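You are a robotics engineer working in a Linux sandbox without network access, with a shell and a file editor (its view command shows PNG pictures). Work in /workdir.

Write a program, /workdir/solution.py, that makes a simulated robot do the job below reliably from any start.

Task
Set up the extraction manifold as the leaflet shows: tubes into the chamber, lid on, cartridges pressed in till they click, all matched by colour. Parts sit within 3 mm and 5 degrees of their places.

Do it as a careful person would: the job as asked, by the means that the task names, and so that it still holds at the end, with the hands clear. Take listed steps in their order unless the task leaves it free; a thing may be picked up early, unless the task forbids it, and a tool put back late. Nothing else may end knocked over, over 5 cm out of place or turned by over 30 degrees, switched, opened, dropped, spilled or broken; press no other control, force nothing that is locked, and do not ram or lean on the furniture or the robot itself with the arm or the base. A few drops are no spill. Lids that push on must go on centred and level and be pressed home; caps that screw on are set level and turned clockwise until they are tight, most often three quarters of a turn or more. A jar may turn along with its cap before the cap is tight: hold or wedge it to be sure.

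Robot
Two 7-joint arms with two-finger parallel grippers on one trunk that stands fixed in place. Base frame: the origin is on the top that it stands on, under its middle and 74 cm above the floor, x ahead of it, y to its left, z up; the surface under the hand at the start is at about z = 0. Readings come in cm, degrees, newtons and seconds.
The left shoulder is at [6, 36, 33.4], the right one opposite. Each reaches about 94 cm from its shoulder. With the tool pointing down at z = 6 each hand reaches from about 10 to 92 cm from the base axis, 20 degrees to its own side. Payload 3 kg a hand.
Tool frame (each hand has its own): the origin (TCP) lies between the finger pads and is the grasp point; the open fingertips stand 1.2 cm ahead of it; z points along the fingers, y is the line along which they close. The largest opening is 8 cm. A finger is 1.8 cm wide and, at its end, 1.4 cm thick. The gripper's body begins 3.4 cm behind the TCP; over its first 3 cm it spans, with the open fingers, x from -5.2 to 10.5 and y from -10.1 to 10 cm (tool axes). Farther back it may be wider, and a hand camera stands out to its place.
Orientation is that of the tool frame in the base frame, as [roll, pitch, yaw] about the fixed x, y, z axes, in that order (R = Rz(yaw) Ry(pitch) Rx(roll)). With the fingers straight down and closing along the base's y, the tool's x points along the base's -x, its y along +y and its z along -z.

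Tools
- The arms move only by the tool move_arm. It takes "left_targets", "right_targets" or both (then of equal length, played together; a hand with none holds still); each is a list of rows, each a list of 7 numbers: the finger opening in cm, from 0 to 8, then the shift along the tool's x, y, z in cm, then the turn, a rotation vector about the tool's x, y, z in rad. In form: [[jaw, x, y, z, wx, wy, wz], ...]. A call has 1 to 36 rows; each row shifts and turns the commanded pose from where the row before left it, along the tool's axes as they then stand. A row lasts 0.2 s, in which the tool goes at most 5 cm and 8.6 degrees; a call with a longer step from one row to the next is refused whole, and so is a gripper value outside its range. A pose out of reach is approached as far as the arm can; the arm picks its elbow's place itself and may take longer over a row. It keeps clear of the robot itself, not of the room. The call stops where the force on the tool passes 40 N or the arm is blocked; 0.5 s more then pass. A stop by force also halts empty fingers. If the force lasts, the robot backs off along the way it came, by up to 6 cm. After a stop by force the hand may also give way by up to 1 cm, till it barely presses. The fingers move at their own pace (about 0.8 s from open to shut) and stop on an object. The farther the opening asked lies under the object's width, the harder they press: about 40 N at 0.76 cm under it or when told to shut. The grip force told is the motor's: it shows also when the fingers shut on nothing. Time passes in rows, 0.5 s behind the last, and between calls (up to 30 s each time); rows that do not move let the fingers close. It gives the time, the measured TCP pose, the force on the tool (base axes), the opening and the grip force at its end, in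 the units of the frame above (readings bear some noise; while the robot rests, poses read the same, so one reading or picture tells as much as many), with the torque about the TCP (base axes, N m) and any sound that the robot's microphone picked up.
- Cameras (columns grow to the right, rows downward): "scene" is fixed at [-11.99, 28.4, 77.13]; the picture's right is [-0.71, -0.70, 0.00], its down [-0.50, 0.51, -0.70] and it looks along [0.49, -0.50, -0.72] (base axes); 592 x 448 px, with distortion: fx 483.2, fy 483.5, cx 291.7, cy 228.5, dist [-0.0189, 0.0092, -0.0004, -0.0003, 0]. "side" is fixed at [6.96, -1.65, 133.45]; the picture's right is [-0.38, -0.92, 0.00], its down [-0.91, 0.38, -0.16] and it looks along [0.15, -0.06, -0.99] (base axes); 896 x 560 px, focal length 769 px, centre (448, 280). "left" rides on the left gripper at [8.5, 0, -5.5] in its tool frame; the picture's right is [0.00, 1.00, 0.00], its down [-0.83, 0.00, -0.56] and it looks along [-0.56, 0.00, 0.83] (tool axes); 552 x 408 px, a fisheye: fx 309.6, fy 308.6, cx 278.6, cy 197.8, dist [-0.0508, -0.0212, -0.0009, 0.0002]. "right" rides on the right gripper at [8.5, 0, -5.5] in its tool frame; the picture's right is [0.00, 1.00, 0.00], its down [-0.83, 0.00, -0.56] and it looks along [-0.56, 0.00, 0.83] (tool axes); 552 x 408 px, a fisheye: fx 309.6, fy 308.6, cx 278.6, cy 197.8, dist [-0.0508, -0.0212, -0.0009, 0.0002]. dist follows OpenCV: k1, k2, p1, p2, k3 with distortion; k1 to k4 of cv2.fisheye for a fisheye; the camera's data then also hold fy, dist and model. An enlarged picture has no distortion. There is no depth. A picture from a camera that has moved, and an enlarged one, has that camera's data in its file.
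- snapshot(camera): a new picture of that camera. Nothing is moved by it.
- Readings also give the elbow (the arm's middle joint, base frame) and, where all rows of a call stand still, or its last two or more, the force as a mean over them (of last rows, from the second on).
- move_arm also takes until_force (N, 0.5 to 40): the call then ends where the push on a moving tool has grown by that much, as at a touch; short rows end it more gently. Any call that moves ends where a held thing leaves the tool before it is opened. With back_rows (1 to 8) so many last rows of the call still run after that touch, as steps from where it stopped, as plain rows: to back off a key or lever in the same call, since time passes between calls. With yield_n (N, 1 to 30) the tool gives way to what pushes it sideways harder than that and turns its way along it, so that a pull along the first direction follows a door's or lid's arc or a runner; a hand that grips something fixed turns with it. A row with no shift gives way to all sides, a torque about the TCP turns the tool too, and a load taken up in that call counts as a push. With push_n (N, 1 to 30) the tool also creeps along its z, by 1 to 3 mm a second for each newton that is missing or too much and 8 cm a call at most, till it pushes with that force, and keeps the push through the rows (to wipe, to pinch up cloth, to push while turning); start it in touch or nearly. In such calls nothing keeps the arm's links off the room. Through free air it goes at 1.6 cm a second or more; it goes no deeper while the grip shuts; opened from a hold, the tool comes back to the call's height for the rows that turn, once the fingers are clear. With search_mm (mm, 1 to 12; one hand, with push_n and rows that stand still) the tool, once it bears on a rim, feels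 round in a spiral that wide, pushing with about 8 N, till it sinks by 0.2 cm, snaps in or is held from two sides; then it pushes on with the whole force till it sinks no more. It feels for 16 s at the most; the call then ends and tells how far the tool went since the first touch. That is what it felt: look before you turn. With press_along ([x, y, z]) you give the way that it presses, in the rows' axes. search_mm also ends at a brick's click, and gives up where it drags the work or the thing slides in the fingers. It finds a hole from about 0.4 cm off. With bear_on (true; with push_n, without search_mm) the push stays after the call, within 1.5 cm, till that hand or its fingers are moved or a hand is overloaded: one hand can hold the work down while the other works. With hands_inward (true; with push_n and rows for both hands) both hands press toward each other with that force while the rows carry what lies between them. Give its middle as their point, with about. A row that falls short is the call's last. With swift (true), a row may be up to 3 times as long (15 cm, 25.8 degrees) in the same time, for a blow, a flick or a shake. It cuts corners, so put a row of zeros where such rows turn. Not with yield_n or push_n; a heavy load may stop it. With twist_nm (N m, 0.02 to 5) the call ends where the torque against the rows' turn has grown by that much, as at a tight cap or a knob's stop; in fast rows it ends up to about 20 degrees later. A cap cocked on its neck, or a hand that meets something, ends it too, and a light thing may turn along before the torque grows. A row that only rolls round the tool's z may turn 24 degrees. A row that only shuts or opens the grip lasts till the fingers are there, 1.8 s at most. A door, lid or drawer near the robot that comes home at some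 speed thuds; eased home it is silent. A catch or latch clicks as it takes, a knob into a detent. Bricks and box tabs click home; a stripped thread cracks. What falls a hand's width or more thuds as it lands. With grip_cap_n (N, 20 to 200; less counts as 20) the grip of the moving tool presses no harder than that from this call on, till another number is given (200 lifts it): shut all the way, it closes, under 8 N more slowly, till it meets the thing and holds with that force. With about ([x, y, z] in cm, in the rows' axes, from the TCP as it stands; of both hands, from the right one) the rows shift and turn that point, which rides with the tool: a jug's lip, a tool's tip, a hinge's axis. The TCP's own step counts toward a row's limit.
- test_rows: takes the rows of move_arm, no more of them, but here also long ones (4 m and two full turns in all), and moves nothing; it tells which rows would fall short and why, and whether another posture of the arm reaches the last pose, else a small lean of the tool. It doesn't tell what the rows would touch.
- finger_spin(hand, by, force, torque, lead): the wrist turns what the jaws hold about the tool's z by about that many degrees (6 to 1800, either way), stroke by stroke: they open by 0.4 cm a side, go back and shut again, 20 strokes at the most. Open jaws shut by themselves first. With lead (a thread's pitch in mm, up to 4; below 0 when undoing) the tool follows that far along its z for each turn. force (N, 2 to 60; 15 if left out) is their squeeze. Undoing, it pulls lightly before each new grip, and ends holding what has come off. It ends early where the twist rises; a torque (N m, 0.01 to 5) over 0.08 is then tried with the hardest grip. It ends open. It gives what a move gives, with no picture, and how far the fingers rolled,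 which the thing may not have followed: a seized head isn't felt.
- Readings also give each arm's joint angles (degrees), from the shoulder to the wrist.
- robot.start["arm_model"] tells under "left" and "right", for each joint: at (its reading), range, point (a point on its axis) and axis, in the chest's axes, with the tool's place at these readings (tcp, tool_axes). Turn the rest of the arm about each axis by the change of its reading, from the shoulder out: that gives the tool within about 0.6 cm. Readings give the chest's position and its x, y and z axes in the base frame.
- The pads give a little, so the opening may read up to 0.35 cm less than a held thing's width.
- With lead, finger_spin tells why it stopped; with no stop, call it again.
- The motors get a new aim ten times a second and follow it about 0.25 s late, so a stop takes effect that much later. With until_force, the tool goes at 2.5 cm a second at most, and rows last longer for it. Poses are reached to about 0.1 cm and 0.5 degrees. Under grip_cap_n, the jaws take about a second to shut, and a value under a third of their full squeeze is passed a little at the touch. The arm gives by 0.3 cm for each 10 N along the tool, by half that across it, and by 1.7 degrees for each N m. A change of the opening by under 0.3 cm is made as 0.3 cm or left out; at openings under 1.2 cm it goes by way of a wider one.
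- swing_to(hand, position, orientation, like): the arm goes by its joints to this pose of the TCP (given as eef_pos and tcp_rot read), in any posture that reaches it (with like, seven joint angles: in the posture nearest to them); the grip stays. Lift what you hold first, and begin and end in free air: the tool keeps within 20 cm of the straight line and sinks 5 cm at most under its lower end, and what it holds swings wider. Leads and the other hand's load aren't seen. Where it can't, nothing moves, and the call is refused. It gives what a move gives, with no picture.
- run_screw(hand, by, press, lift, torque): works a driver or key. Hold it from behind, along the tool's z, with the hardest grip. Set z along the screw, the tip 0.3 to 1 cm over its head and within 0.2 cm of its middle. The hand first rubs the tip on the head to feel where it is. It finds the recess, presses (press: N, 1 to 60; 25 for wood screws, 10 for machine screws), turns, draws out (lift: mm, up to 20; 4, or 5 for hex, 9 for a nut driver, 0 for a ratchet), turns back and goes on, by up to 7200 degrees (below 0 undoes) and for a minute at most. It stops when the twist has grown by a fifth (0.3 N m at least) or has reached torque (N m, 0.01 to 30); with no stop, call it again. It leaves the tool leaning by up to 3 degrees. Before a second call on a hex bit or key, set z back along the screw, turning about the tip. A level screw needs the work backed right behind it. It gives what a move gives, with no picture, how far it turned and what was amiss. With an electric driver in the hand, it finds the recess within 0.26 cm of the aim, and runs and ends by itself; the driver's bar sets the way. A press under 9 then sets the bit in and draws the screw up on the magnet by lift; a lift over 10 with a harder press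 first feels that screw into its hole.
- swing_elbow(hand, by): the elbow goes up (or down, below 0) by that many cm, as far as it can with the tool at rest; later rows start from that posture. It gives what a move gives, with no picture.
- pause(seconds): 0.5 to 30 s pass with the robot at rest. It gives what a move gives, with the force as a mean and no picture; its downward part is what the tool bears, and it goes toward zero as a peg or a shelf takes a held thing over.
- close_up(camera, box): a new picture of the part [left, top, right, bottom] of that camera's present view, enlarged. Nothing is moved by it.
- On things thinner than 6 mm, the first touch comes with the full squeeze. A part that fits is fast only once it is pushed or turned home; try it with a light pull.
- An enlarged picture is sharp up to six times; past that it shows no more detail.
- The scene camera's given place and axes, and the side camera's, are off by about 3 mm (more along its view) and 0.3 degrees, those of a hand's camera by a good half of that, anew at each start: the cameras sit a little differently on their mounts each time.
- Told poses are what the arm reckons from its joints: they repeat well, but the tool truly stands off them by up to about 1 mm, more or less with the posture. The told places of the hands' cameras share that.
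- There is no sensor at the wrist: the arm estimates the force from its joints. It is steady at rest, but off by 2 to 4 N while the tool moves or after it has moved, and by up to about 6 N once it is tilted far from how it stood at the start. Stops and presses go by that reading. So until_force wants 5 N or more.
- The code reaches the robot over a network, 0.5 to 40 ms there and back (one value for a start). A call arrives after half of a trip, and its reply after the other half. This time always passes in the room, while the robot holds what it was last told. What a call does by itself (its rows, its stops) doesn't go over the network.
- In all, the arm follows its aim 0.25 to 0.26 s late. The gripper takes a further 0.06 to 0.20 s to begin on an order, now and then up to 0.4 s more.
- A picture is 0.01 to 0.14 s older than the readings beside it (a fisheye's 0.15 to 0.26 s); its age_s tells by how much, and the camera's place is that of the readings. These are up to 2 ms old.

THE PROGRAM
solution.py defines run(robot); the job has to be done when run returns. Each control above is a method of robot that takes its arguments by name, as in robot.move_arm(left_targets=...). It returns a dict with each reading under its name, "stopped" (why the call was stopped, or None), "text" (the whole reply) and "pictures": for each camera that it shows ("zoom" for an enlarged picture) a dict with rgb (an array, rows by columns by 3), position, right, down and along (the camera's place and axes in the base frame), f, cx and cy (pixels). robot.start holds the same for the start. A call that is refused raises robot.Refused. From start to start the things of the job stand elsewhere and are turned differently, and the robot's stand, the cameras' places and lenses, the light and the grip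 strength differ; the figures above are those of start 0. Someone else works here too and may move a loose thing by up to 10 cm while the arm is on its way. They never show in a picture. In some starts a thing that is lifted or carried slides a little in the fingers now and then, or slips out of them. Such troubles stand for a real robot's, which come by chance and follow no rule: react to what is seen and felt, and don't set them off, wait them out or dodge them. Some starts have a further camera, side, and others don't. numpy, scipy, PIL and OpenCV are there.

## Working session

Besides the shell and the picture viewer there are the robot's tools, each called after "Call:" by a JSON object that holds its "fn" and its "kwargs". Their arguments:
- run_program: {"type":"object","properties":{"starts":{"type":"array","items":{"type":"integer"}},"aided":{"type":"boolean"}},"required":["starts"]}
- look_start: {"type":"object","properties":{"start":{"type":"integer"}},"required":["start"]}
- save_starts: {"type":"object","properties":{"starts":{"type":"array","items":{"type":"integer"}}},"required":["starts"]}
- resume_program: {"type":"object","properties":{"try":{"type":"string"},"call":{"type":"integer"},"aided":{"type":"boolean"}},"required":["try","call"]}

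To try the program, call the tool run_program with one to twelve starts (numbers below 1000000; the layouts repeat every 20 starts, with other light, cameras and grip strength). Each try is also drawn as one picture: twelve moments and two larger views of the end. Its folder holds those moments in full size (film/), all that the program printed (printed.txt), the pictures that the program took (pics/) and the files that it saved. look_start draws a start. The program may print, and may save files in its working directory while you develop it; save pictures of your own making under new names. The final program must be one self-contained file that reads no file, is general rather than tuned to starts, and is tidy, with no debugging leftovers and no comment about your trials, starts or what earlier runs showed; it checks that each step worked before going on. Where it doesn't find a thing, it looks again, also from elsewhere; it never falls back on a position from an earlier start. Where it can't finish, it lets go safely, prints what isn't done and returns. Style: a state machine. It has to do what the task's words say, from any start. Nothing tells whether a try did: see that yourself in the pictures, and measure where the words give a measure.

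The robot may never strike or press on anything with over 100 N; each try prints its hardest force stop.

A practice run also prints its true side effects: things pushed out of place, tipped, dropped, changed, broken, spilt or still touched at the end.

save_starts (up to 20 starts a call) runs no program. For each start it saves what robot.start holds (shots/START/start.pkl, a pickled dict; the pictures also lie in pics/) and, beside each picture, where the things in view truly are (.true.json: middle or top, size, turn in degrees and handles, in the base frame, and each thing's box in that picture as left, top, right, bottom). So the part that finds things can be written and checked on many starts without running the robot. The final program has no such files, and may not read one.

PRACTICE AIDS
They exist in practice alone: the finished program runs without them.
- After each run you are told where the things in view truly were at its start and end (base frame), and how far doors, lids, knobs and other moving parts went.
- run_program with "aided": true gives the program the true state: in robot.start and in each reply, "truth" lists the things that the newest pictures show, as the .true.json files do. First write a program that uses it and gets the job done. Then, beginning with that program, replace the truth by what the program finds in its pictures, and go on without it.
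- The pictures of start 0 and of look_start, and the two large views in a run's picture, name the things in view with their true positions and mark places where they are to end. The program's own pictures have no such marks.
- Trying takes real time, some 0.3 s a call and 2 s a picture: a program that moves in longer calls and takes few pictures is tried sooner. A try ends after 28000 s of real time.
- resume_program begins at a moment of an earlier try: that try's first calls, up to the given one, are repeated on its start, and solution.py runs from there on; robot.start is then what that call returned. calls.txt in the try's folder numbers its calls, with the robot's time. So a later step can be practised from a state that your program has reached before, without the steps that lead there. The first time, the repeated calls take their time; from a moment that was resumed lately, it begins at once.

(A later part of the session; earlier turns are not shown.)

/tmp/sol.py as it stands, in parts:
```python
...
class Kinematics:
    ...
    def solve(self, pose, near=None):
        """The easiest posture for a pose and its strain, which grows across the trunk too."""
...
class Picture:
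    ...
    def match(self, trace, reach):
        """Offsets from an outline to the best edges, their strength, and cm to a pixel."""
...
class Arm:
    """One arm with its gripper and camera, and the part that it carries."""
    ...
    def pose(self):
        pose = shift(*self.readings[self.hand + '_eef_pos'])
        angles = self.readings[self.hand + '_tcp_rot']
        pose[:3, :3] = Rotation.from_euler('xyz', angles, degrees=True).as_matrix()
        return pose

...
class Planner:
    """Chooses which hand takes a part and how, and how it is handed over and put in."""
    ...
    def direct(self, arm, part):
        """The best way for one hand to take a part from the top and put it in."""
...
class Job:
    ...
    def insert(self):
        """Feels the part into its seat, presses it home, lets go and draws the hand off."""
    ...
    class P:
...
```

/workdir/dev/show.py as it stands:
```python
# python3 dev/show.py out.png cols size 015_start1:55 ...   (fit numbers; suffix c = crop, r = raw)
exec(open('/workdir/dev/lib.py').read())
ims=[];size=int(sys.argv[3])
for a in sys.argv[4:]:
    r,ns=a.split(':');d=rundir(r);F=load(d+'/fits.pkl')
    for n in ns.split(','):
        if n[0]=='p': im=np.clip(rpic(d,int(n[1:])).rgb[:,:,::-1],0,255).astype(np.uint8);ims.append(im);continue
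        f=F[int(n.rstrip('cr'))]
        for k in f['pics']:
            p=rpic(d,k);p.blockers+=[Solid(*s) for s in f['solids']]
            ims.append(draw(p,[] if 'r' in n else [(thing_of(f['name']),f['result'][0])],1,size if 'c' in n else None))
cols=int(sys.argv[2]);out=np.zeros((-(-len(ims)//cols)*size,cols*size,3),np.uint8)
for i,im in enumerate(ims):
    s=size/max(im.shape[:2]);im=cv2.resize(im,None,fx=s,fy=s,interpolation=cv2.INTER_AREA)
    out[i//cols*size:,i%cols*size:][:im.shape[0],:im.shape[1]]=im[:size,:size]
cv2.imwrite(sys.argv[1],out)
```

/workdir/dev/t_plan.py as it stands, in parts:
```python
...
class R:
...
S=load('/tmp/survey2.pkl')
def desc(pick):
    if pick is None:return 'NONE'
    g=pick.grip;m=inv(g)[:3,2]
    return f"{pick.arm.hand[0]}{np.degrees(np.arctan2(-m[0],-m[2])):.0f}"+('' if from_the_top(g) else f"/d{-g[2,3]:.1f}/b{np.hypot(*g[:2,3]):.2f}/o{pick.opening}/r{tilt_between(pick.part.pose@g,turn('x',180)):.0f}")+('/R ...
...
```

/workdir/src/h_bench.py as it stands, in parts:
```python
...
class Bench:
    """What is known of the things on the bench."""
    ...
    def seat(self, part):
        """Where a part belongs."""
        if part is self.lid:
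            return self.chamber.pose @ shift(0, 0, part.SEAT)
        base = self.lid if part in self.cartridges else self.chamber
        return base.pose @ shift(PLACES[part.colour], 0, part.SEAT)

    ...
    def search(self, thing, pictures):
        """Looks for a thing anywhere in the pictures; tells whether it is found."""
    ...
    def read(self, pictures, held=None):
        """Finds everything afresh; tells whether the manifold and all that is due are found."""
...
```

```bash
cd /workdir && sed -n '290,299p;366,434p' runs/024_start3/log.txt | grep -v POSTURE | sed 's/stopped in row \([0-9]*\).*commanded p.*/STOP\1/' | cut -c1-190
```

```text
  fit49 green cartridge p[216, 219, 224] share 0.79 hits 213 moved 0.06/0.4 [29.41 -19.18 8.27|z -0.003 0.008 1.00|yaw -0.0] ERR [-0.08 -0.01 -0.08] tilt 0.5/0
   #225 t352 l  n8 {'until_force': 9} [ 29.37 -19.24   6.8 ] F [0.8, -0.1, 0.9] w 3.16   
   #226 t354 l  n1 {'grip_cap_n': 20} [ 29.38 -19.23   6.79] F [0.7, -0.1, 0.9] w 1.51   
   #227 t354 l  n1 {'grip_cap_n': 200} [ 29.38 -19.23   6.79] F [0.8, -0.1, 0.9] w 1.51   
   #228 t356 l  n5  [ 29.42 -19.2    9.82] F [0.3, -0.8, -1.9] w 1.51   
   #229 t358 l  n8  [ 29.41 -19.23  20.45] F [1.5, -1.7, -1.2] w 1.51 q[43,16,24,123,-8,33,-3]  
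== CHOOSE green cartridge #229 real 427
== ALIGN green cartridge #229 real 427
   #230 t360 l  n22  [ 29.57 -13.12  20.75] F [-0.7, -3.0, -1.4] w 0.0 q[36,8,28,131,-6,36,-33] STOP6
!! TROUBLE align the green cartridge slipped out of the fingers
  height 0.74
   #282 t447 l  n32 {'until_force': 32} [29.02  6.72 18.11] F [-0.8, -0.5, 0.5] w 1.45  STOP23
  height 0.46
   #283 t448 l  n3  [28.8   6.93 18.43] F [1.3, -0.8, -0.8] w 1.45   
  height 0.78
   #284 t450 l  n16 {'until_force': 6} [28.81  6.9  18.08] F [0.3, 0.1, 1.3] w 1.45  STOP8
  height 0.43
  height 0.43
   #285 t454 l  n28 {'until_force': 32} [28.87  6.91 18.02] F [-0.4, -1.0, 2.7] w 1.45  STOP19
  height 0.37
   #286 t456 l  n3  [28.72  6.59 18.26] F [0.7, 1.1, 1.2] w 1.45   
  height 0.61
   #287 t458 l  n13 {'until_force': 6} [28.72  6.58 18.04] F [0.4, 0.9, 1.8] w 1.45  STOP8
  height 0.39
  height 0.39
   #288 t462 l  n27 {'until_force': 32} [28.79  6.59 18.01] F [0.3, -0.9, 1.7] w 1.45  STOP19
  height 0.36
   #289 t463 l  n3  [28.93  6.66 18.24] F [-1.3, -1.0, -0.3] w 1.45   
  height 0.59
   #290 t465 l  n13 {'until_force': 6} [28.95  6.65 17.97] F [-0.5, -0.3, 0.3] w 1.45  STOP8
  height 0.32
  height 0.32
  fit57 yellow cartridge p[292] share 0.65 hits 48 moved 0.00/0.0 [28.92 6.61 19.72|z 0.021 0.047 1.00|yaw -121.3] ERR [-0.06 -0.07 -0.12] tilt 3.0/6
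  inhand x +0.01 z -0.36 turned 3.8
  fit58 lid p[292] share 0.94 hits 86 moved 0.08/0.0 [27.12 5.70 8.95|z -0.000 -0.000 1.00|yaw -151.4] ERR [ 0.02 -0.   -0.05] tilt 0.0/0
   #293 t467 l  n2  [28.94  6.66 19.  ] F [0.8, -0.4, -1.3] w 1.45   
== ALIGN yellow cartridge #293 real 556
   #294 t468 l  n1  [28.85  6.61 20.16] F [1.0, 0.2, -1.8] w 1.45   
   #295 t469 l  n1  [29.    6.81 21.16] F [0.3, -0.2, -1.4] w 1.45   
  fit59 yellow cartridge p[297] share 0.62 hits 46 moved 0.00/0.0 [28.94 6.68 22.90|z 0.002 0.002 1.00|yaw -121.3] ERR [-0.07 -0.03 -0.15] tilt 0.2/3
  inhand x +0.02 z -0.36 turned 4.0
  fit60 lid p[297] share 0.94 hits 107 moved 0.05/0.0 [27.09 5.71 8.96|z -0.000 -0.001 1.00|yaw -151.4] ERR [-0.01  0.01 -0.04] tilt 0.0/0
   #299 t472 l  n7 {'until_force': 9} [28.92  6.87 18.69] F [0.8, 0.7, 1.3] w 1.45   
  fit61 yellow cartridge p[301] share 0.64 hits 47 moved 0.00/0.0 [28.84 6.73 20.47|z -0.008 -0.004 1.00|yaw -121.3] ERR [-0.03  0.05 -0.18] tilt 0.5/2
  inhand x +0.02 z -0.36 turned 3.8
  fit62 lid p[301] share 0.93 hits 80 moved 0.04/0.1 [27.09 5.70 8.97|z 0.000 0.000 1.00|yaw -151.4] ERR [-0.01 -0.   -0.03] tilt 0.0/0
   #302 t475 l  n2 {'until_force': 9} [28.93  6.72 18.64] F [-0.2, 0.2, -0.4] w 1.45   
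  fit63 yellow cartridge p[304] share 0.66 hits 48 moved 0.00/0.0 [28.90 6.68 20.40|z 0.032 0.049 1.00|yaw -121.3] ERR [-0.11 -0.1  -0.14] tilt 3.4/3
  inhand x +0.10 z -0.37 turned 7.2
  fit64 lid p[304] share 0.91 hits 85 moved 0.03/0.1 [27.09 5.70 8.98|z 0.000 -0.000 1.00|yaw -151.4] ERR [-0.01  0.   -0.02] tilt 0.0/0
   #305 t477 l  n2 {'until_force': 9} [28.97  6.82 18.51] F [0.2, 0.0, 0.3] w 1.45   
  fit65 yellow cartridge p[307] share 0.68 hits 50 moved 0.00/0.0 [28.84 6.59 20.25|z -0.027 -0.055 1.00|yaw -121.7] ERR [-0.06 -0.01 -0.19] tilt 3.5/1
  inhand x +0.01 z -0.36 turned 3.9
  fit66 lid p[307] share 0.87 hits 65 moved 0.03/0.0 [27.11 5.71 8.98|z -0.000 -0.000 1.00|yaw -151.4] ERR [ 0.01  0.01 -0.02] tilt 0.0/0
   #308 t479 l  n2 {'until_force': 9} [28.86  6.8  18.68] F [1.0, 0.9, -0.2] w 1.45   
== INSERT yellow cartridge #308 real 582
  height 1.39
   #309 t482 l  n25 {'until_force': 6} [28.93  6.79 17.94] F [0.5, -0.7, 1.4] w 1.45  STOP14
  height 0.65
  height 0.65
   #310 t486 l  n31 {'until_force': 32} [28.97  6.76 17.92] F [-0.2, -0.4, 2.4] w 1.45  STOP17
  height 0.63
   #311 t488 l  n3  [29.    7.   18.14] F [-0.7, -1.4, 0.0] w 1.45   
  height 0.85
   #312 t490 l  n17 {'until_force': 6} [28.98  6.98 17.91] F [0.8, -1.2, 0.8] w 1.45  STOP8
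  height 0.62
  height 0.62
   #313 t494 l  n31 {'until_force': 32} [28.99  7.   17.83] F [0.7, -1.8, -0.1] w 1.45  STOP18
  height 0.54
   #314 t495 l  n3  [28.7   6.66 18.17] F [1.8, -0.9, 0.2] w 1.45   
  height 0.88
   #315 t498 l  n17 {'until_force': 6} [28.73  6.71 17.66] F [0.7, -0.5, 1.0] w 1.45  STOP9
  height 0.37
  height 0.37
   #316 t502 l  n27 {'until_force': 32} [28.77  6.62 17.6 ] F [-0.3, -1.2, 0.8] w 1.45  STOP19
  height 0.31
!! TROUBLE insert the yellow cartridge is not seen in the fingers
== RECOVER yellow cartridge #318 real 627
```

```bash
cd /workdir && sed -n '346,367p' runs/024_start3/log.txt | grep -v POSTURE | sed 's/stopped in row \([0-9]*\).*commanded p.*/STOP\1/' | cut -c1-190; export OMP_NUM_THREADS=1; python3 dev/show.py /tmp/a.png 3 500 024_start3:55,57,65
```

```text
   #269 t424 l  n8 {'until_force': 9} [ 29.74 -23.54   6.86] F [0.0, -0.6, 1.0] w 3.16   
   #270 t426 l  n1 {'grip_cap_n': 20} [ 29.74 -23.55   6.87] F [0.1, -0.5, 1.1] w 1.53   
   #271 t426 l  n1 {'grip_cap_n': 200} [ 29.74 -23.55   6.87] F [0.1, -0.5, 1.1] w 1.53   
   #272 t428 l  n6  [ 29.75 -23.56   9.94] F [-1.2, 0.1, -1.5] w 1.53   
   #273 t430 l  n8  [ 29.74 -23.59  20.39] F [0.8, -1.0, -2.2] w 1.53 q[34,29,38,105,-22,53,-38]  
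== CHOOSE yellow cartridge #273 real 490
== ALIGN yellow cartridge #273 real 490
   #274 t434 l  n16  [28.81  6.73 21.78] F [0.8, -2.3, -0.7] w 1.53 q[24,-23,31,158,17,43,-82]  
  fit53 yellow cartridge p[276] share 0.70 hits 55 moved 0.00/0.0 [28.80 6.68 23.16|z 0.013 0.016 1.00|yaw -121.4] ERR [-0.05 -0.08 -0.09] tilt 1.2/0
  inhand x -0.01 z +0.02 turned 1.2
  fit54 lid p[276] share 0.96 hits 124 moved 0.08/0.0 [27.08 5.67 8.97|z -0.000 -0.000 1.00|yaw -151.4] ERR [-0.02 -0.03 -0.03] tilt 0.0/0
   #278 t437 l  n7 {'until_force': 9} [28.84  6.74 19.02] F [-1.3, -1.1, 2.7] w 1.53   
  fit55 yellow cartridge p[280] share 0.71 hits 56 moved 0.00/0.0 [28.81 6.65 20.42|z 0.001 0.001 1.00|yaw -121.3] ERR [-0.09 -0.05 -0.03] tilt 0.1/1
  inhand x -0.02 z +0.03 turned 1.2
  fit56 lid p[280] share 0.96 hits 95 moved 0.05/0.0 [27.06 5.71 8.97|z 0.000 -0.000 1.00|yaw -151.4] ERR [-0.04  0.01 -0.03] tilt 0.0/0
== INSERT yellow cartridge #280 real 503
  height 1.40
   #281 t442 l  n25 {'until_force': 6} [28.89  6.7  18.39] F [0.0, -0.9, 2.7] w 1.51  STOP13
  height 0.74
  height 0.74
   #282 t447 l  n32 {'until_force': 32} [29.02  6.72 18.11] F [-0.8, -0.5, 0.5] w 1.45  STOP23
```

View /tmp/a.png

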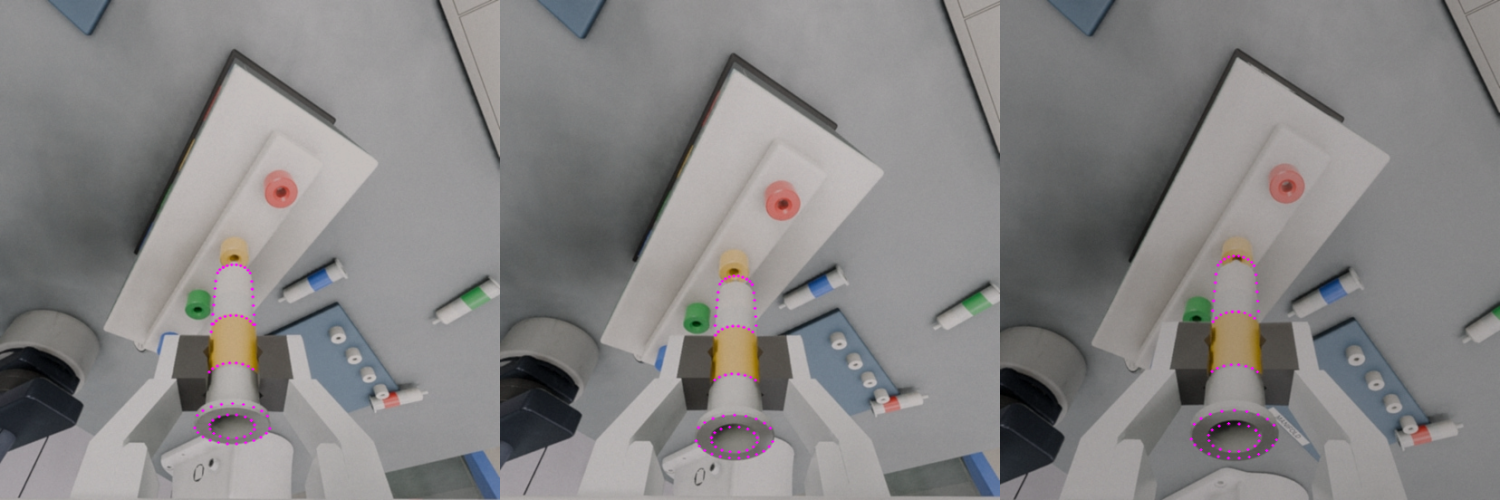

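```bash
cd /workdir && cat > dev/ins.py <<'EOF'
import sys,re,glob
for d in sorted(sum([glob.glob(f'/workdir/runs/{a}*') for a in sys.argv[1:]],[])):
    L=open(d+'/log.txt').read().split('\n');on=False;hand=[];ho=False
    for i,l in enumerate(L):
        if l.startswith('== FETCH'): hand=[];ho=False
        if l.startswith('== HAND_OVER'): ho=True
        if l.startswith('  inhand'): w=l.split(); hand.append(f"{w[2]},{w[4]},{w[6]}")
        if l.startswith('=='):
            if on: print(d[-7:],name,'HO' if ho else '  ',' '.join(out),'|',' '.join(hand[-3:]));hand=[]
            on=l.startswith('== INSERT') and 'cartridge' in l;out=[];name=l.split()[2][:3] if on else ''
        if on and l.startswith('   #') and 'until_force' in l:
            f=re.search(r"until_force': (\d+)",l)[1]
            if f=='9':continue
            z=float(re.search(r"\} \[([^\]]*)\]",l)[1].split()[2])
            if not out: z0=float(re.search(r"\[([^\]]*)\] F",[x for x in L[:i] if x.startswith('   #')][-1])[1].split()[2])-float([x for x in L[:i] if x.startswith('  height')][-1].split()[1])
            out.append(('' if f=='6' else 'P')+f"{z-z0:.2f}"+('*' if 'snap' in l else ''))
EOF
python3 dev/ins.py 024
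```

```text
_start1 gre    0.62 P-0.10* | -0.03,-0.03,0.4 -0.01,-0.04,0.3
_start1 blu    0.89 P-0.56* | +0.20,-0.15,2.9 -0.02,-0.02,1.6
_start1 yel    0.74 P-0.74* | -0.01,-0.03,0.5 -0.01,-0.03,1.5 -0.01,-0.03,1.3
_start1 red    0.68 P-0.72* | +0.00,+0.01,0.7 -0.01,+0.01,1.1 -0.03,+0.03,1.0
start10 blu    0.90 P-0.01* | -0.03,-0.12,1.0 -0.03,-0.12,1.0
start10 yel    0.83 P-0.07* | -0.05,+0.05,0.8 -0.04,+0.05,1.0 -0.02,+0.04,1.2
start10 red    0.91 P0.87 0.80 P0.73 0.41 P-0.21* | -0.03,-0.10,1.3 -0.03,-0.11,1.4
start10 gre HO 0.60 P-0.28* | +0.00,-0.05,1.2 -0.01,-0.04,1.4
start12 blu    0.67 P-0.02* | -0.05,+0.02,0.1 -0.05,+0.02,0.1
start12 gre    0.59 P-0.10* | -0.01,-0.01,1.1 -0.01,-0.02,1.0 -0.01,-0.02,1.0
start12 yel    0.86 P0.84 0.83 P0.80 0.54 P-0.10* | -0.01,+0.00,0.2 -0.05,+0.04,1.2 -0.05,+0.04,1.2
start12 red HO 0.87 P0.85 0.86 P0.82 0.80 P0.72 0.72 P0.64 -0.21 | -0.03,+0.01,0.7 -0.02,+0.01,0.6 +0.10,-0.08,5.1
start12 red HO 0.81 P-0.20* | +0.10,-0.09,5.2 +0.21,-0.14,4.7
_start3 yel    0.77 P0.49 0.46 P0.40 0.42 P0.39 0.35 | -0.01,+0.02,1.2 -0.02,+0.03,1.2 +0.01,-0.36,3.8
_start3 yel    0.65 P0.63 0.62 P0.54 0.37 P0.31 | +0.02,-0.36,3.8 +0.10,-0.37,7.2 +0.01,-0.36,3.9
_start3 yel HO 0.85 P0.82 0.48 P-0.20* | -0.03,+0.09,0.3 -0.03,+0.09,0.4
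_start3 gre HO 0.87 P0.78 0.81 P0.65 -0.21 | -0.01,+0.01,1.4 -0.02,+0.01,1.3 +0.41,-0.06,15.8
_start3 gre HO 0.85 P0.70 0.79 P0.60 -0.19 | +0.42,-0.06,15.9 +0.38,-0.05,15.6 +0.79,-0.06,30.3
_start3 gre HO 0.83 P0.80 0.81 P0.81 0.77 P-0.08 | +0.80,-0.06,30.3 +0.80,-0.06,30.3 +1.12,-0.07,33.5
_start3 red HO 0.82 P0.41 0.14 | -0.06,+0.06,1.2 -0.03,+0.05,1.3 +0.02,-0.28,5.5
_start3 red HO 1.11 P0.51* | +0.02,-0.29,5.6 -0.12,+0.65,0.6 -0.04,+0.61,1.8
_start3 gre HO 0.83 P0.49 0.46 P0.34 | -0.03,+0.05,1.3 -0.02,+0.05,1.2 +0.30,-0.51,8.6
_start3 gre HO 0.89 P0.82 0.83 P0.69 0.71 P-0.62 | +0.28,-0.50,8.6 +0.29,-0.50,8.2
_start6 blu    0.84 P0.87 0.86 P0.87 0.72 P-0.02* | -0.01,+0.73,1.0 -0.02,+0.73,1.1 -0.02,+0.73,1.1
_start6 gre HO 0.56 P-0.08* | -0.03,-0.01,1.3 -0.01,-0.01,1.3
_start6 red HO 0.82 P0.80 0.81 P0.80 0.60 P-0.10* | -0.03,-0.00,0.1 -0.04,+0.02,1.4 -0.06,+0.03,1.2
_start6 yel HO 0.89 P0.86 0.86 P0.84 0.87 P0.85 0.82 P0.80 0.82 P0.81 0.50 P-0.08* | -0.01,+0.02,1.7 -0.00,+0.01,1.9
_start8 blu    0.58 P-0.30* | -0.02,+0.04,0.3 -0.02,+0.05,0.2
_start8 gre    0.69 P0.02* | -0.01,+0.71,1.1 -0.00,+0.70,0.9
_start8 yel    0.59 P-0.60* | -0.03,+0.01,1.5 -0.02,+0.00,1.4
_start8 red    0.84 P0.20 | -0.05,+0.01,1.1 -0.06,+0.01,1.0 -0.14,-0.59,3.2
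_start8 red    0.78 P-0.15* | -0.13,-0.60,3.4 -0.14,-0.59,3.3 -0.13,-0.59,3.3
_start9 blu    0.79 P0.71 0.50 P-0.11* | -0.03,+0.00,1.6 -0.03,+0.00,1.5
_start9 yel    0.57 P-0.08* | +0.00,-0.02,0.8 -0.03,+0.00,1.2 -0.03,+0.00,1.2
_start9 red    0.59 P-0.07* | -0.04,-0.01,1.2 -0.04,-0.00,0.9
_start9 gre HO 0.50 P-0.11* | -0.01,+0.04,1.3 -0.00,+0.03,1.2 -0.01,+0.04,1.3
```

```bash
cd /workdir && cat > dev/tilts.py <<'EOF'
import sys,re,glob
for d in sorted(sum([glob.glob(f'/workdir/runs/{a}*') for a in sys.argv[1:]],[])):
    L=open(d+'/log.txt').read().split('\n');out=[];st='';held=''
    for l in L:
        if l.startswith('=='): st=l.split()[1]
        m=re.match(r'  fit\d+ (\w+) (cartridge|tube) .*tilt (\S+)',l)
        if m and st=='ALIGN': held=m[3]
        if m and st=='CHECK' and m[2]=='cartridge': out.append(f'{m[1][0]}:{held}->{m[3]}')
    print(d[-11:],' '.join(out))
EOF
python3 dev/tilts.py 019 021 024; sed -n '226,252p' runs/024_start11/log.txt | cut -c1-230
```

```text
/019_start0 b:0.9/3->3.0/3 g:2.1/1->1.0/1 y:0.9/1->0.4/0 r:0.5/1->1.0/1
019_start10 
/019_start5 y:0.2/1->0.5/0 g:0.4/1->1.5/1 b:0.9/1->1.1/1 r:1.1/1->1.5/1
/019_start8 b:0.8/1->2.2/2 g:0.1/1->1.1/1 y:0.7/1->1.2/1 r:0.1/3->1.8/1
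021_start11 
021_start18 y:0.0/1->1.5/1 b:0.2/1->0.4/0 g:0.2/1->1.8/2 r:0.4/1->1.6/1
021_start19 g:0.4/1->0.4/0 y:0.5/1->2.1/2 r:0.7/2->2.3/3 b:0.2/1->0.7/0
/021_start2 g:0.4/2->1.4/2 y:0.2/1->0.5/0 b:0.1/1->0.5/0 r:0.5/0->0.4/1
/021_start3 g:0.8/1->5.1/4 y:0.5/1->2.2/2 r:0.7/2->4.9/5
/021_start4 b:0.2/1->1.1/1 g:0.3/2->2.1/2 y:0.2/1->0.5/0 r:0.5/1->0.6/1
/021_start6 
/021_start7 b:0.3/0->0.8/1 g:2.0/1->2.0/2 r:0.3/1->0.9/1 y:0.1/1->0.3/0
/024_start1 g:0.4/1->0.7/0 b:1.5/3->0.6/0 y:0.2/1->0.4/0 r:0.4/1->0.5/0
024_start10 b:0.1/2->0.4/0 y:0.2/1->3.2/3 r:0.3/1->1.7/2 g:0.4/1->0.6/0
024_start11 
024_start12 b:0.1/1->2.0/2 g:0.0/1->0.7/1 y:0.1/2->0.3/0 r:0.3/1->1.0/1
/024_start3 y:0.2/2->1.1/0 r:1.3/1->0.8/1 r:1.3/1->0.9/1 r:1.3/1->1.2/1
/024_start6 b:0.4/1->4.8/5 g:0.1/1->1.4/1 r:0.8/2->1.0/2 y:0.3/1->3.9/4
/024_start8 b:0.2/0->0.7/1 g:0.2/1->1.0/1 y:0.3/2->2.5/3 r:0.4/1->4.0/4
/024_start9 b:0.6/1->3.6/4 y:0.3/1->2.0/3 r:0.2/1->0.4/1 g:0.2/1->0.6/1
  POSTURE want [  63.    7.    5.  142.   -1.   32. -180.] got [  16.   10.   51.  142.  -15.   33. -170.] [23.20 -8.53 14.80|z -0.000 0.000 -1.00|yaw -69.7] off 0.1/0
  fit41 chamber p[172, 175] share 0.67 hits 275 moved 0.12/0.3 [24.05 -8.14 -0.04|z 0.004 -0.003 1.00|yaw -159.7] ERR [-0.07  0.04 -0.03] tilt 0.3/0
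  fit42 blue tube p[172, 175] share 0.62 hits 90 moved 0.06/0.5 [18.45 -10.30 8.49|z 0.013 -0.004 1.00|yaw -159.7] ERR [-0.1   0.02 -0.06] tilt 0.8/0
== CHOOSE blue tube #175 real 360
  pick lid left tilt 0 depth -4.0 open 6.6 regrip False [25.00 -37.93 4.94|z -0.009 -0.009 -1.00|yaw -9.1]
== INSPECT lid #175 real 361
   #176 t279 l  n15  [ 27.6  -37.81  15.23] F [2.1, 1.3, -0.1] w 7.98 q[40,72,65,61,-58,77,-101]  
   #177 t280 l  n2  [ 27.65 -37.8   15.26] F [1.9, 1.6, -0.5] w 7.98   
  POSTURE want [  75.   60.    3.   52.   -2.   68. -112.] got [  40.   72.   65.   61.  -58.   77. -101.] [24.57 -40.86 14.89|z -0.009 -0.009 -1.00|yaw -9.1] off 4.4/6
   #178 t281 l  n2  [ 27.65 -37.8   15.26] F [1.8, 1.6, -0.6] w 7.98   
   #179 t282 l  n3  [ 27.6  -37.77  25.28] F [2.9, 1.3, -1.6] w 7.98   
!! TROUBLE inspect the left hand does not get where it is needed
== RECOVER lid #179 real 365
   #180 t283 l  n4  [ 27.85 -37.65  28.79] F [2.0, 1.5, -2.0] w 7.98   
   #181 t291 l  n36  [40.58 52.4  63.84] F [0.8, 0.0, -1.5] w 7.98 q[-62,-34,21,105,15,98,-14]  
  POSTURE want [-25. -30.   0. 105.   0.  95.   0.] got [-62. -34.  21. 105.  15.  98. -14.] [40.95 52.30 63.94|z 0.157 0.073 -0.98|yaw -155.0] off 0.4/1
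   #182 t293 l swing_to n0 {'hand': 'left', 'position': [40.94888653300104, 52.29693343432848, 63.94152563452613], 'orientation': [179.99999999999997, 9.999999999999975, -155.0], 'like': [-25.0, -30.0, 0.0, 105.0, 0.0, 95.0, 0.0]}
== CHOOSE lid #182 real 371
  pick lid left tilt 0 depth -4.0 open 6.6 regrip False [25.00 -37.93 4.94|z -0.009 -0.009 -1.00|yaw -9.1]
== INSPECT lid #182 real 371
   #183 t300 l  n36  [ 38.11 -35.23  22.99] F [1.4, 0.1, -0.7] w 7.98 q[48,56,34,55,-29,75,-90]  
   #184 t303 l  n6  [ 28.57 -39.7   17.42] F [2.0, 0.3, -1.9] w 7.98   
   #185 t304 l  n2  [ 28.6  -39.69  17.41] F [2.3, 0.3, -1.8] w 7.98   
  POSTURE want [  75.   60.    3.   52.   -2.   68. -112.] got [ 46.  77.  71.  49. -67.  84. -91.] [24.57 -40.86 14.89|z -0.009 -0.009 -1.00|yaw -9.1] off 4.9/7
   #186 t304 l  n2  [ 28.6  -39.69  17.41] F [2.3, 0.4, -1.9] w 7.98   
   #187 t306 l  n3  [ 28.61 -39.64  27.47] F [1.5, -0.3, -2.4] w 7.98   
!! TROUBLE inspect the left hand does not get where it is needed
```

```bash
cd /workdir && export OMP_NUM_THREADS=1 OPENBLAS_NUM_THREADS=1; grep -n "== INSPECT lid" -B1 -A16 runs/021_start11/log.txt | cut -c1-200; cat > /tmp/t11.py <<'EOF'
import sys;sys.path.insert(0,'/workdir/dev')
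from t_plan import *
for s in range(20):
    b=Bench();r=R(s);rd=dict(r.start);arms=[Arm(r,h,rd) for h in('right','left')];P=Planner(b,arms)
    for t in b.things: t.pose=S[s][t.name][0]
    b.leaflet.solids=S[s]['leaflet'][1]
    for t in b.tubes: t.pose=b.seat(t);b.done.add(t)
    o=[]
    for a in arms:
        c,k=P.direct(a,b.lid)
        o.append(f'{a.hand[0]} {c:.1f} {desc(k)} '+('' if k is None else str(a.kinematics.solve(b.lid.pose@k.grip)[0].round())))
    print(s,b.lid.pose[:2,3].round(),*o)
EOF
python3 /tmp/t11.py
```

```text
232-  pick lid left tilt 0 depth -4.0 open 6.6 regrip False [25.03 -37.94 5.01|z -0.002 -0.008 -1.00|yaw -9.1]
233:== INSPECT lid #178 real 399
234-   #179 t285 l  n15  [ 26.35 -39.44  14.86] F [1.7, 2.5, -1.6] w 8.0 q[60,60,26,57,-21,68,-109]  
235-  POSTURE want [  75.   60.    2.   52.   -2.   68. -112.] got [  60.   60.   26.   57.  -21.   68. -109.] [24.56 -40.87 14.87|z -0.002 -0.008 -1.00|yaw -9.1] off 2.3/3
236-   #182 t288 l  n2  [ 25.81 -33.    14.87] F [2.9, 0.8, -1.7] w 8.0   
237-  POSTURE want [  72.   41.    3.   85.   -2.   53. -114.] got [ 44.  49.  40.  84. -35.  59. -97.] [25.83 -32.97 14.80|z -0.002 -0.008 -1.00|yaw -9.1] off 0.1/0
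238-  fit44 lid p[181, 184] share 0.95 hits 250 moved 0.16/0.1 [24.87 -37.91 0.77|z 0.001 0.001 1.00|yaw -99.0] ERR [-0.02 -0.01 -0.03] tilt 0.1/0
239-  pick lid left tilt 0 depth -4.0 open 6.6 regrip False [24.88 -37.91 4.74|z -0.001 -0.001 -1.00|yaw -9.0]
240-== FETCH lid #184 real 404
241-   #185 t290 l  n2  [ 24.92 -37.81  12.79] F [1.1, -0.1, 0.0] w 6.59   
242-  POSTURE want [  73.   53.    3.   68.   -3.   60. -112.] got [ 44.  70.  59.  64. -57.  74. -92.] [24.88 -37.91 12.81|z -0.001 -0.001 -1.00|yaw -9.0] off 0.1/0
243-   #187 t293 l  n10 {'until_force': 9} [ 24.84 -37.97   8.24] F [2.2, 0.2, -0.6] w 6.59   
244-  fit45 lid p[189] share 0.98 hits 127 moved 0.07/0.1 [24.88 -37.86 0.75|z 0.001 0.000 1.00|yaw -99.0] ERR [-0.02  0.04 -0.05] tilt 0.1/0
245-  fit46 lid p[181, 184, 189] share 0.95 hits 371 moved 0.05/0.1 [24.88 -37.90 0.77|z 0.002 -0.000 1.00|yaw -99.0] ERR [-0.02  0.   -0.03] tilt 0.1/0
246-   #190 t296 l  n8 {'until_force': 9} [ 24.92 -37.9    4.77] F [1.8, -0.4, 0.7] w 6.59   
247-   #191 t298 l  n1 {'grip_cap_n': 20} [ 24.92 -37.89   4.77] F [3.5, 0.5, -1.3] w 5.38   
248-   #192 t299 l  n1 {'grip_cap_n': 200} [ 24.92 -37.89   4.77] F [3.7, 1.7, -1.1] w 5.38   
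249-   #193 t300 l  n6  [ 24.9  -37.93   7.79] F [1.4, 1.9, -3.9] w 5.38   
0 [ 29. -33.] r inf NONE  l 2.0 l-10 [  74.   50.   -2.   88.  -11.   37. -117.]
1 [ 28. -19.] r inf NONE  l 0.8 l10 [ 73.  34.  -4. 119. -17.  26.  88.]
2 [ 24. -29.] r 14.6 r-40 [ 14.   8.  -2. 165.  18.  47.   3.] l 2.0 l0 [  74.   45.    1.   95.   -0.   40. -114.]
3 [ 23. -22.] r inf NONE  l 1.1 l0 [ 74.  35.   0. 115.  -0.  30.  78.]
4 [ 23. -31.] r inf NONE  l 3.0 l0 [ 75.  47.   1.  92.   0.  41. -97.]
5 [ 29. -15.] r 4.1 r0 [  4.  10.  25. 166. -51.   6.  87.] l 0.3 l0 [ 66.  30.  -0. 124.  -1.  25.  59.]
6 [ 24. -26.] r 7.9 r30 [  31.    4.   -5.  169.   20.   37. -176.] l 0.8 l0 [  74.   40.   -0.  105.    0.   35. -104.]
7 [ 23. -26.] r inf NONE  l 1.9 l0 [ 75.  40.  -0. 105.   1.  35. -89.]
8 [ 28. -20.] r inf NONE  l 0.5 l0 [ 68.  36.   0. 114.  -1.  31.  74.]
9 [ 23. -29.] r inf NONE  l 2.0 l0 [ 75.  44.   0.  97.   0.  39. -87.]
10 [ 27. -30.] r inf NONE  l 1.6 l-10 [ 75.  47.  -2.  93. -13.  38. -95.]
11 [ 25. -38.] r inf NONE  l 3.0 l0 [  76.   60.   -0.   66.   -0.   53. -114.]
12 [ 24. -26.] r inf NONE  l 2.0 l0 [  73.   40.    1.  106.   -1.   35. -110.]
13 [ 23. -20.] r inf NONE  l 0.6 l0 [ 74.  33.  -1. 119.   1.  28.  62.]
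14 [ 22. -25.] r inf NONE  l 5.5 l0 [  75.   38.   -0.  109.   -0.   33. -100.]
15 [ 23. -15.] r inf NONE  l 2.6 l0 [ 72.  28.   0. 128.  -2.  24.  74.]
16 [ 23. -31.] r inf NONE  l 2.2 l0 [  76.   46.   -0.   93.    0.   40. -113.]
17 [ 27. -27.] r inf NONE  l 1.4 l-10 [ 75.  43.  -2. 100. -14.  36. -92.]
18 [ 25. -26.] r inf NONE  l 1.6 l-10 [ 76.  41.  -2. 104. -15.  34. -87.]
19 [ 23. -20.] r inf NONE  l 1.3 l-10 [ 77.  32.  -3. 121. -20.  24. -93.]
```

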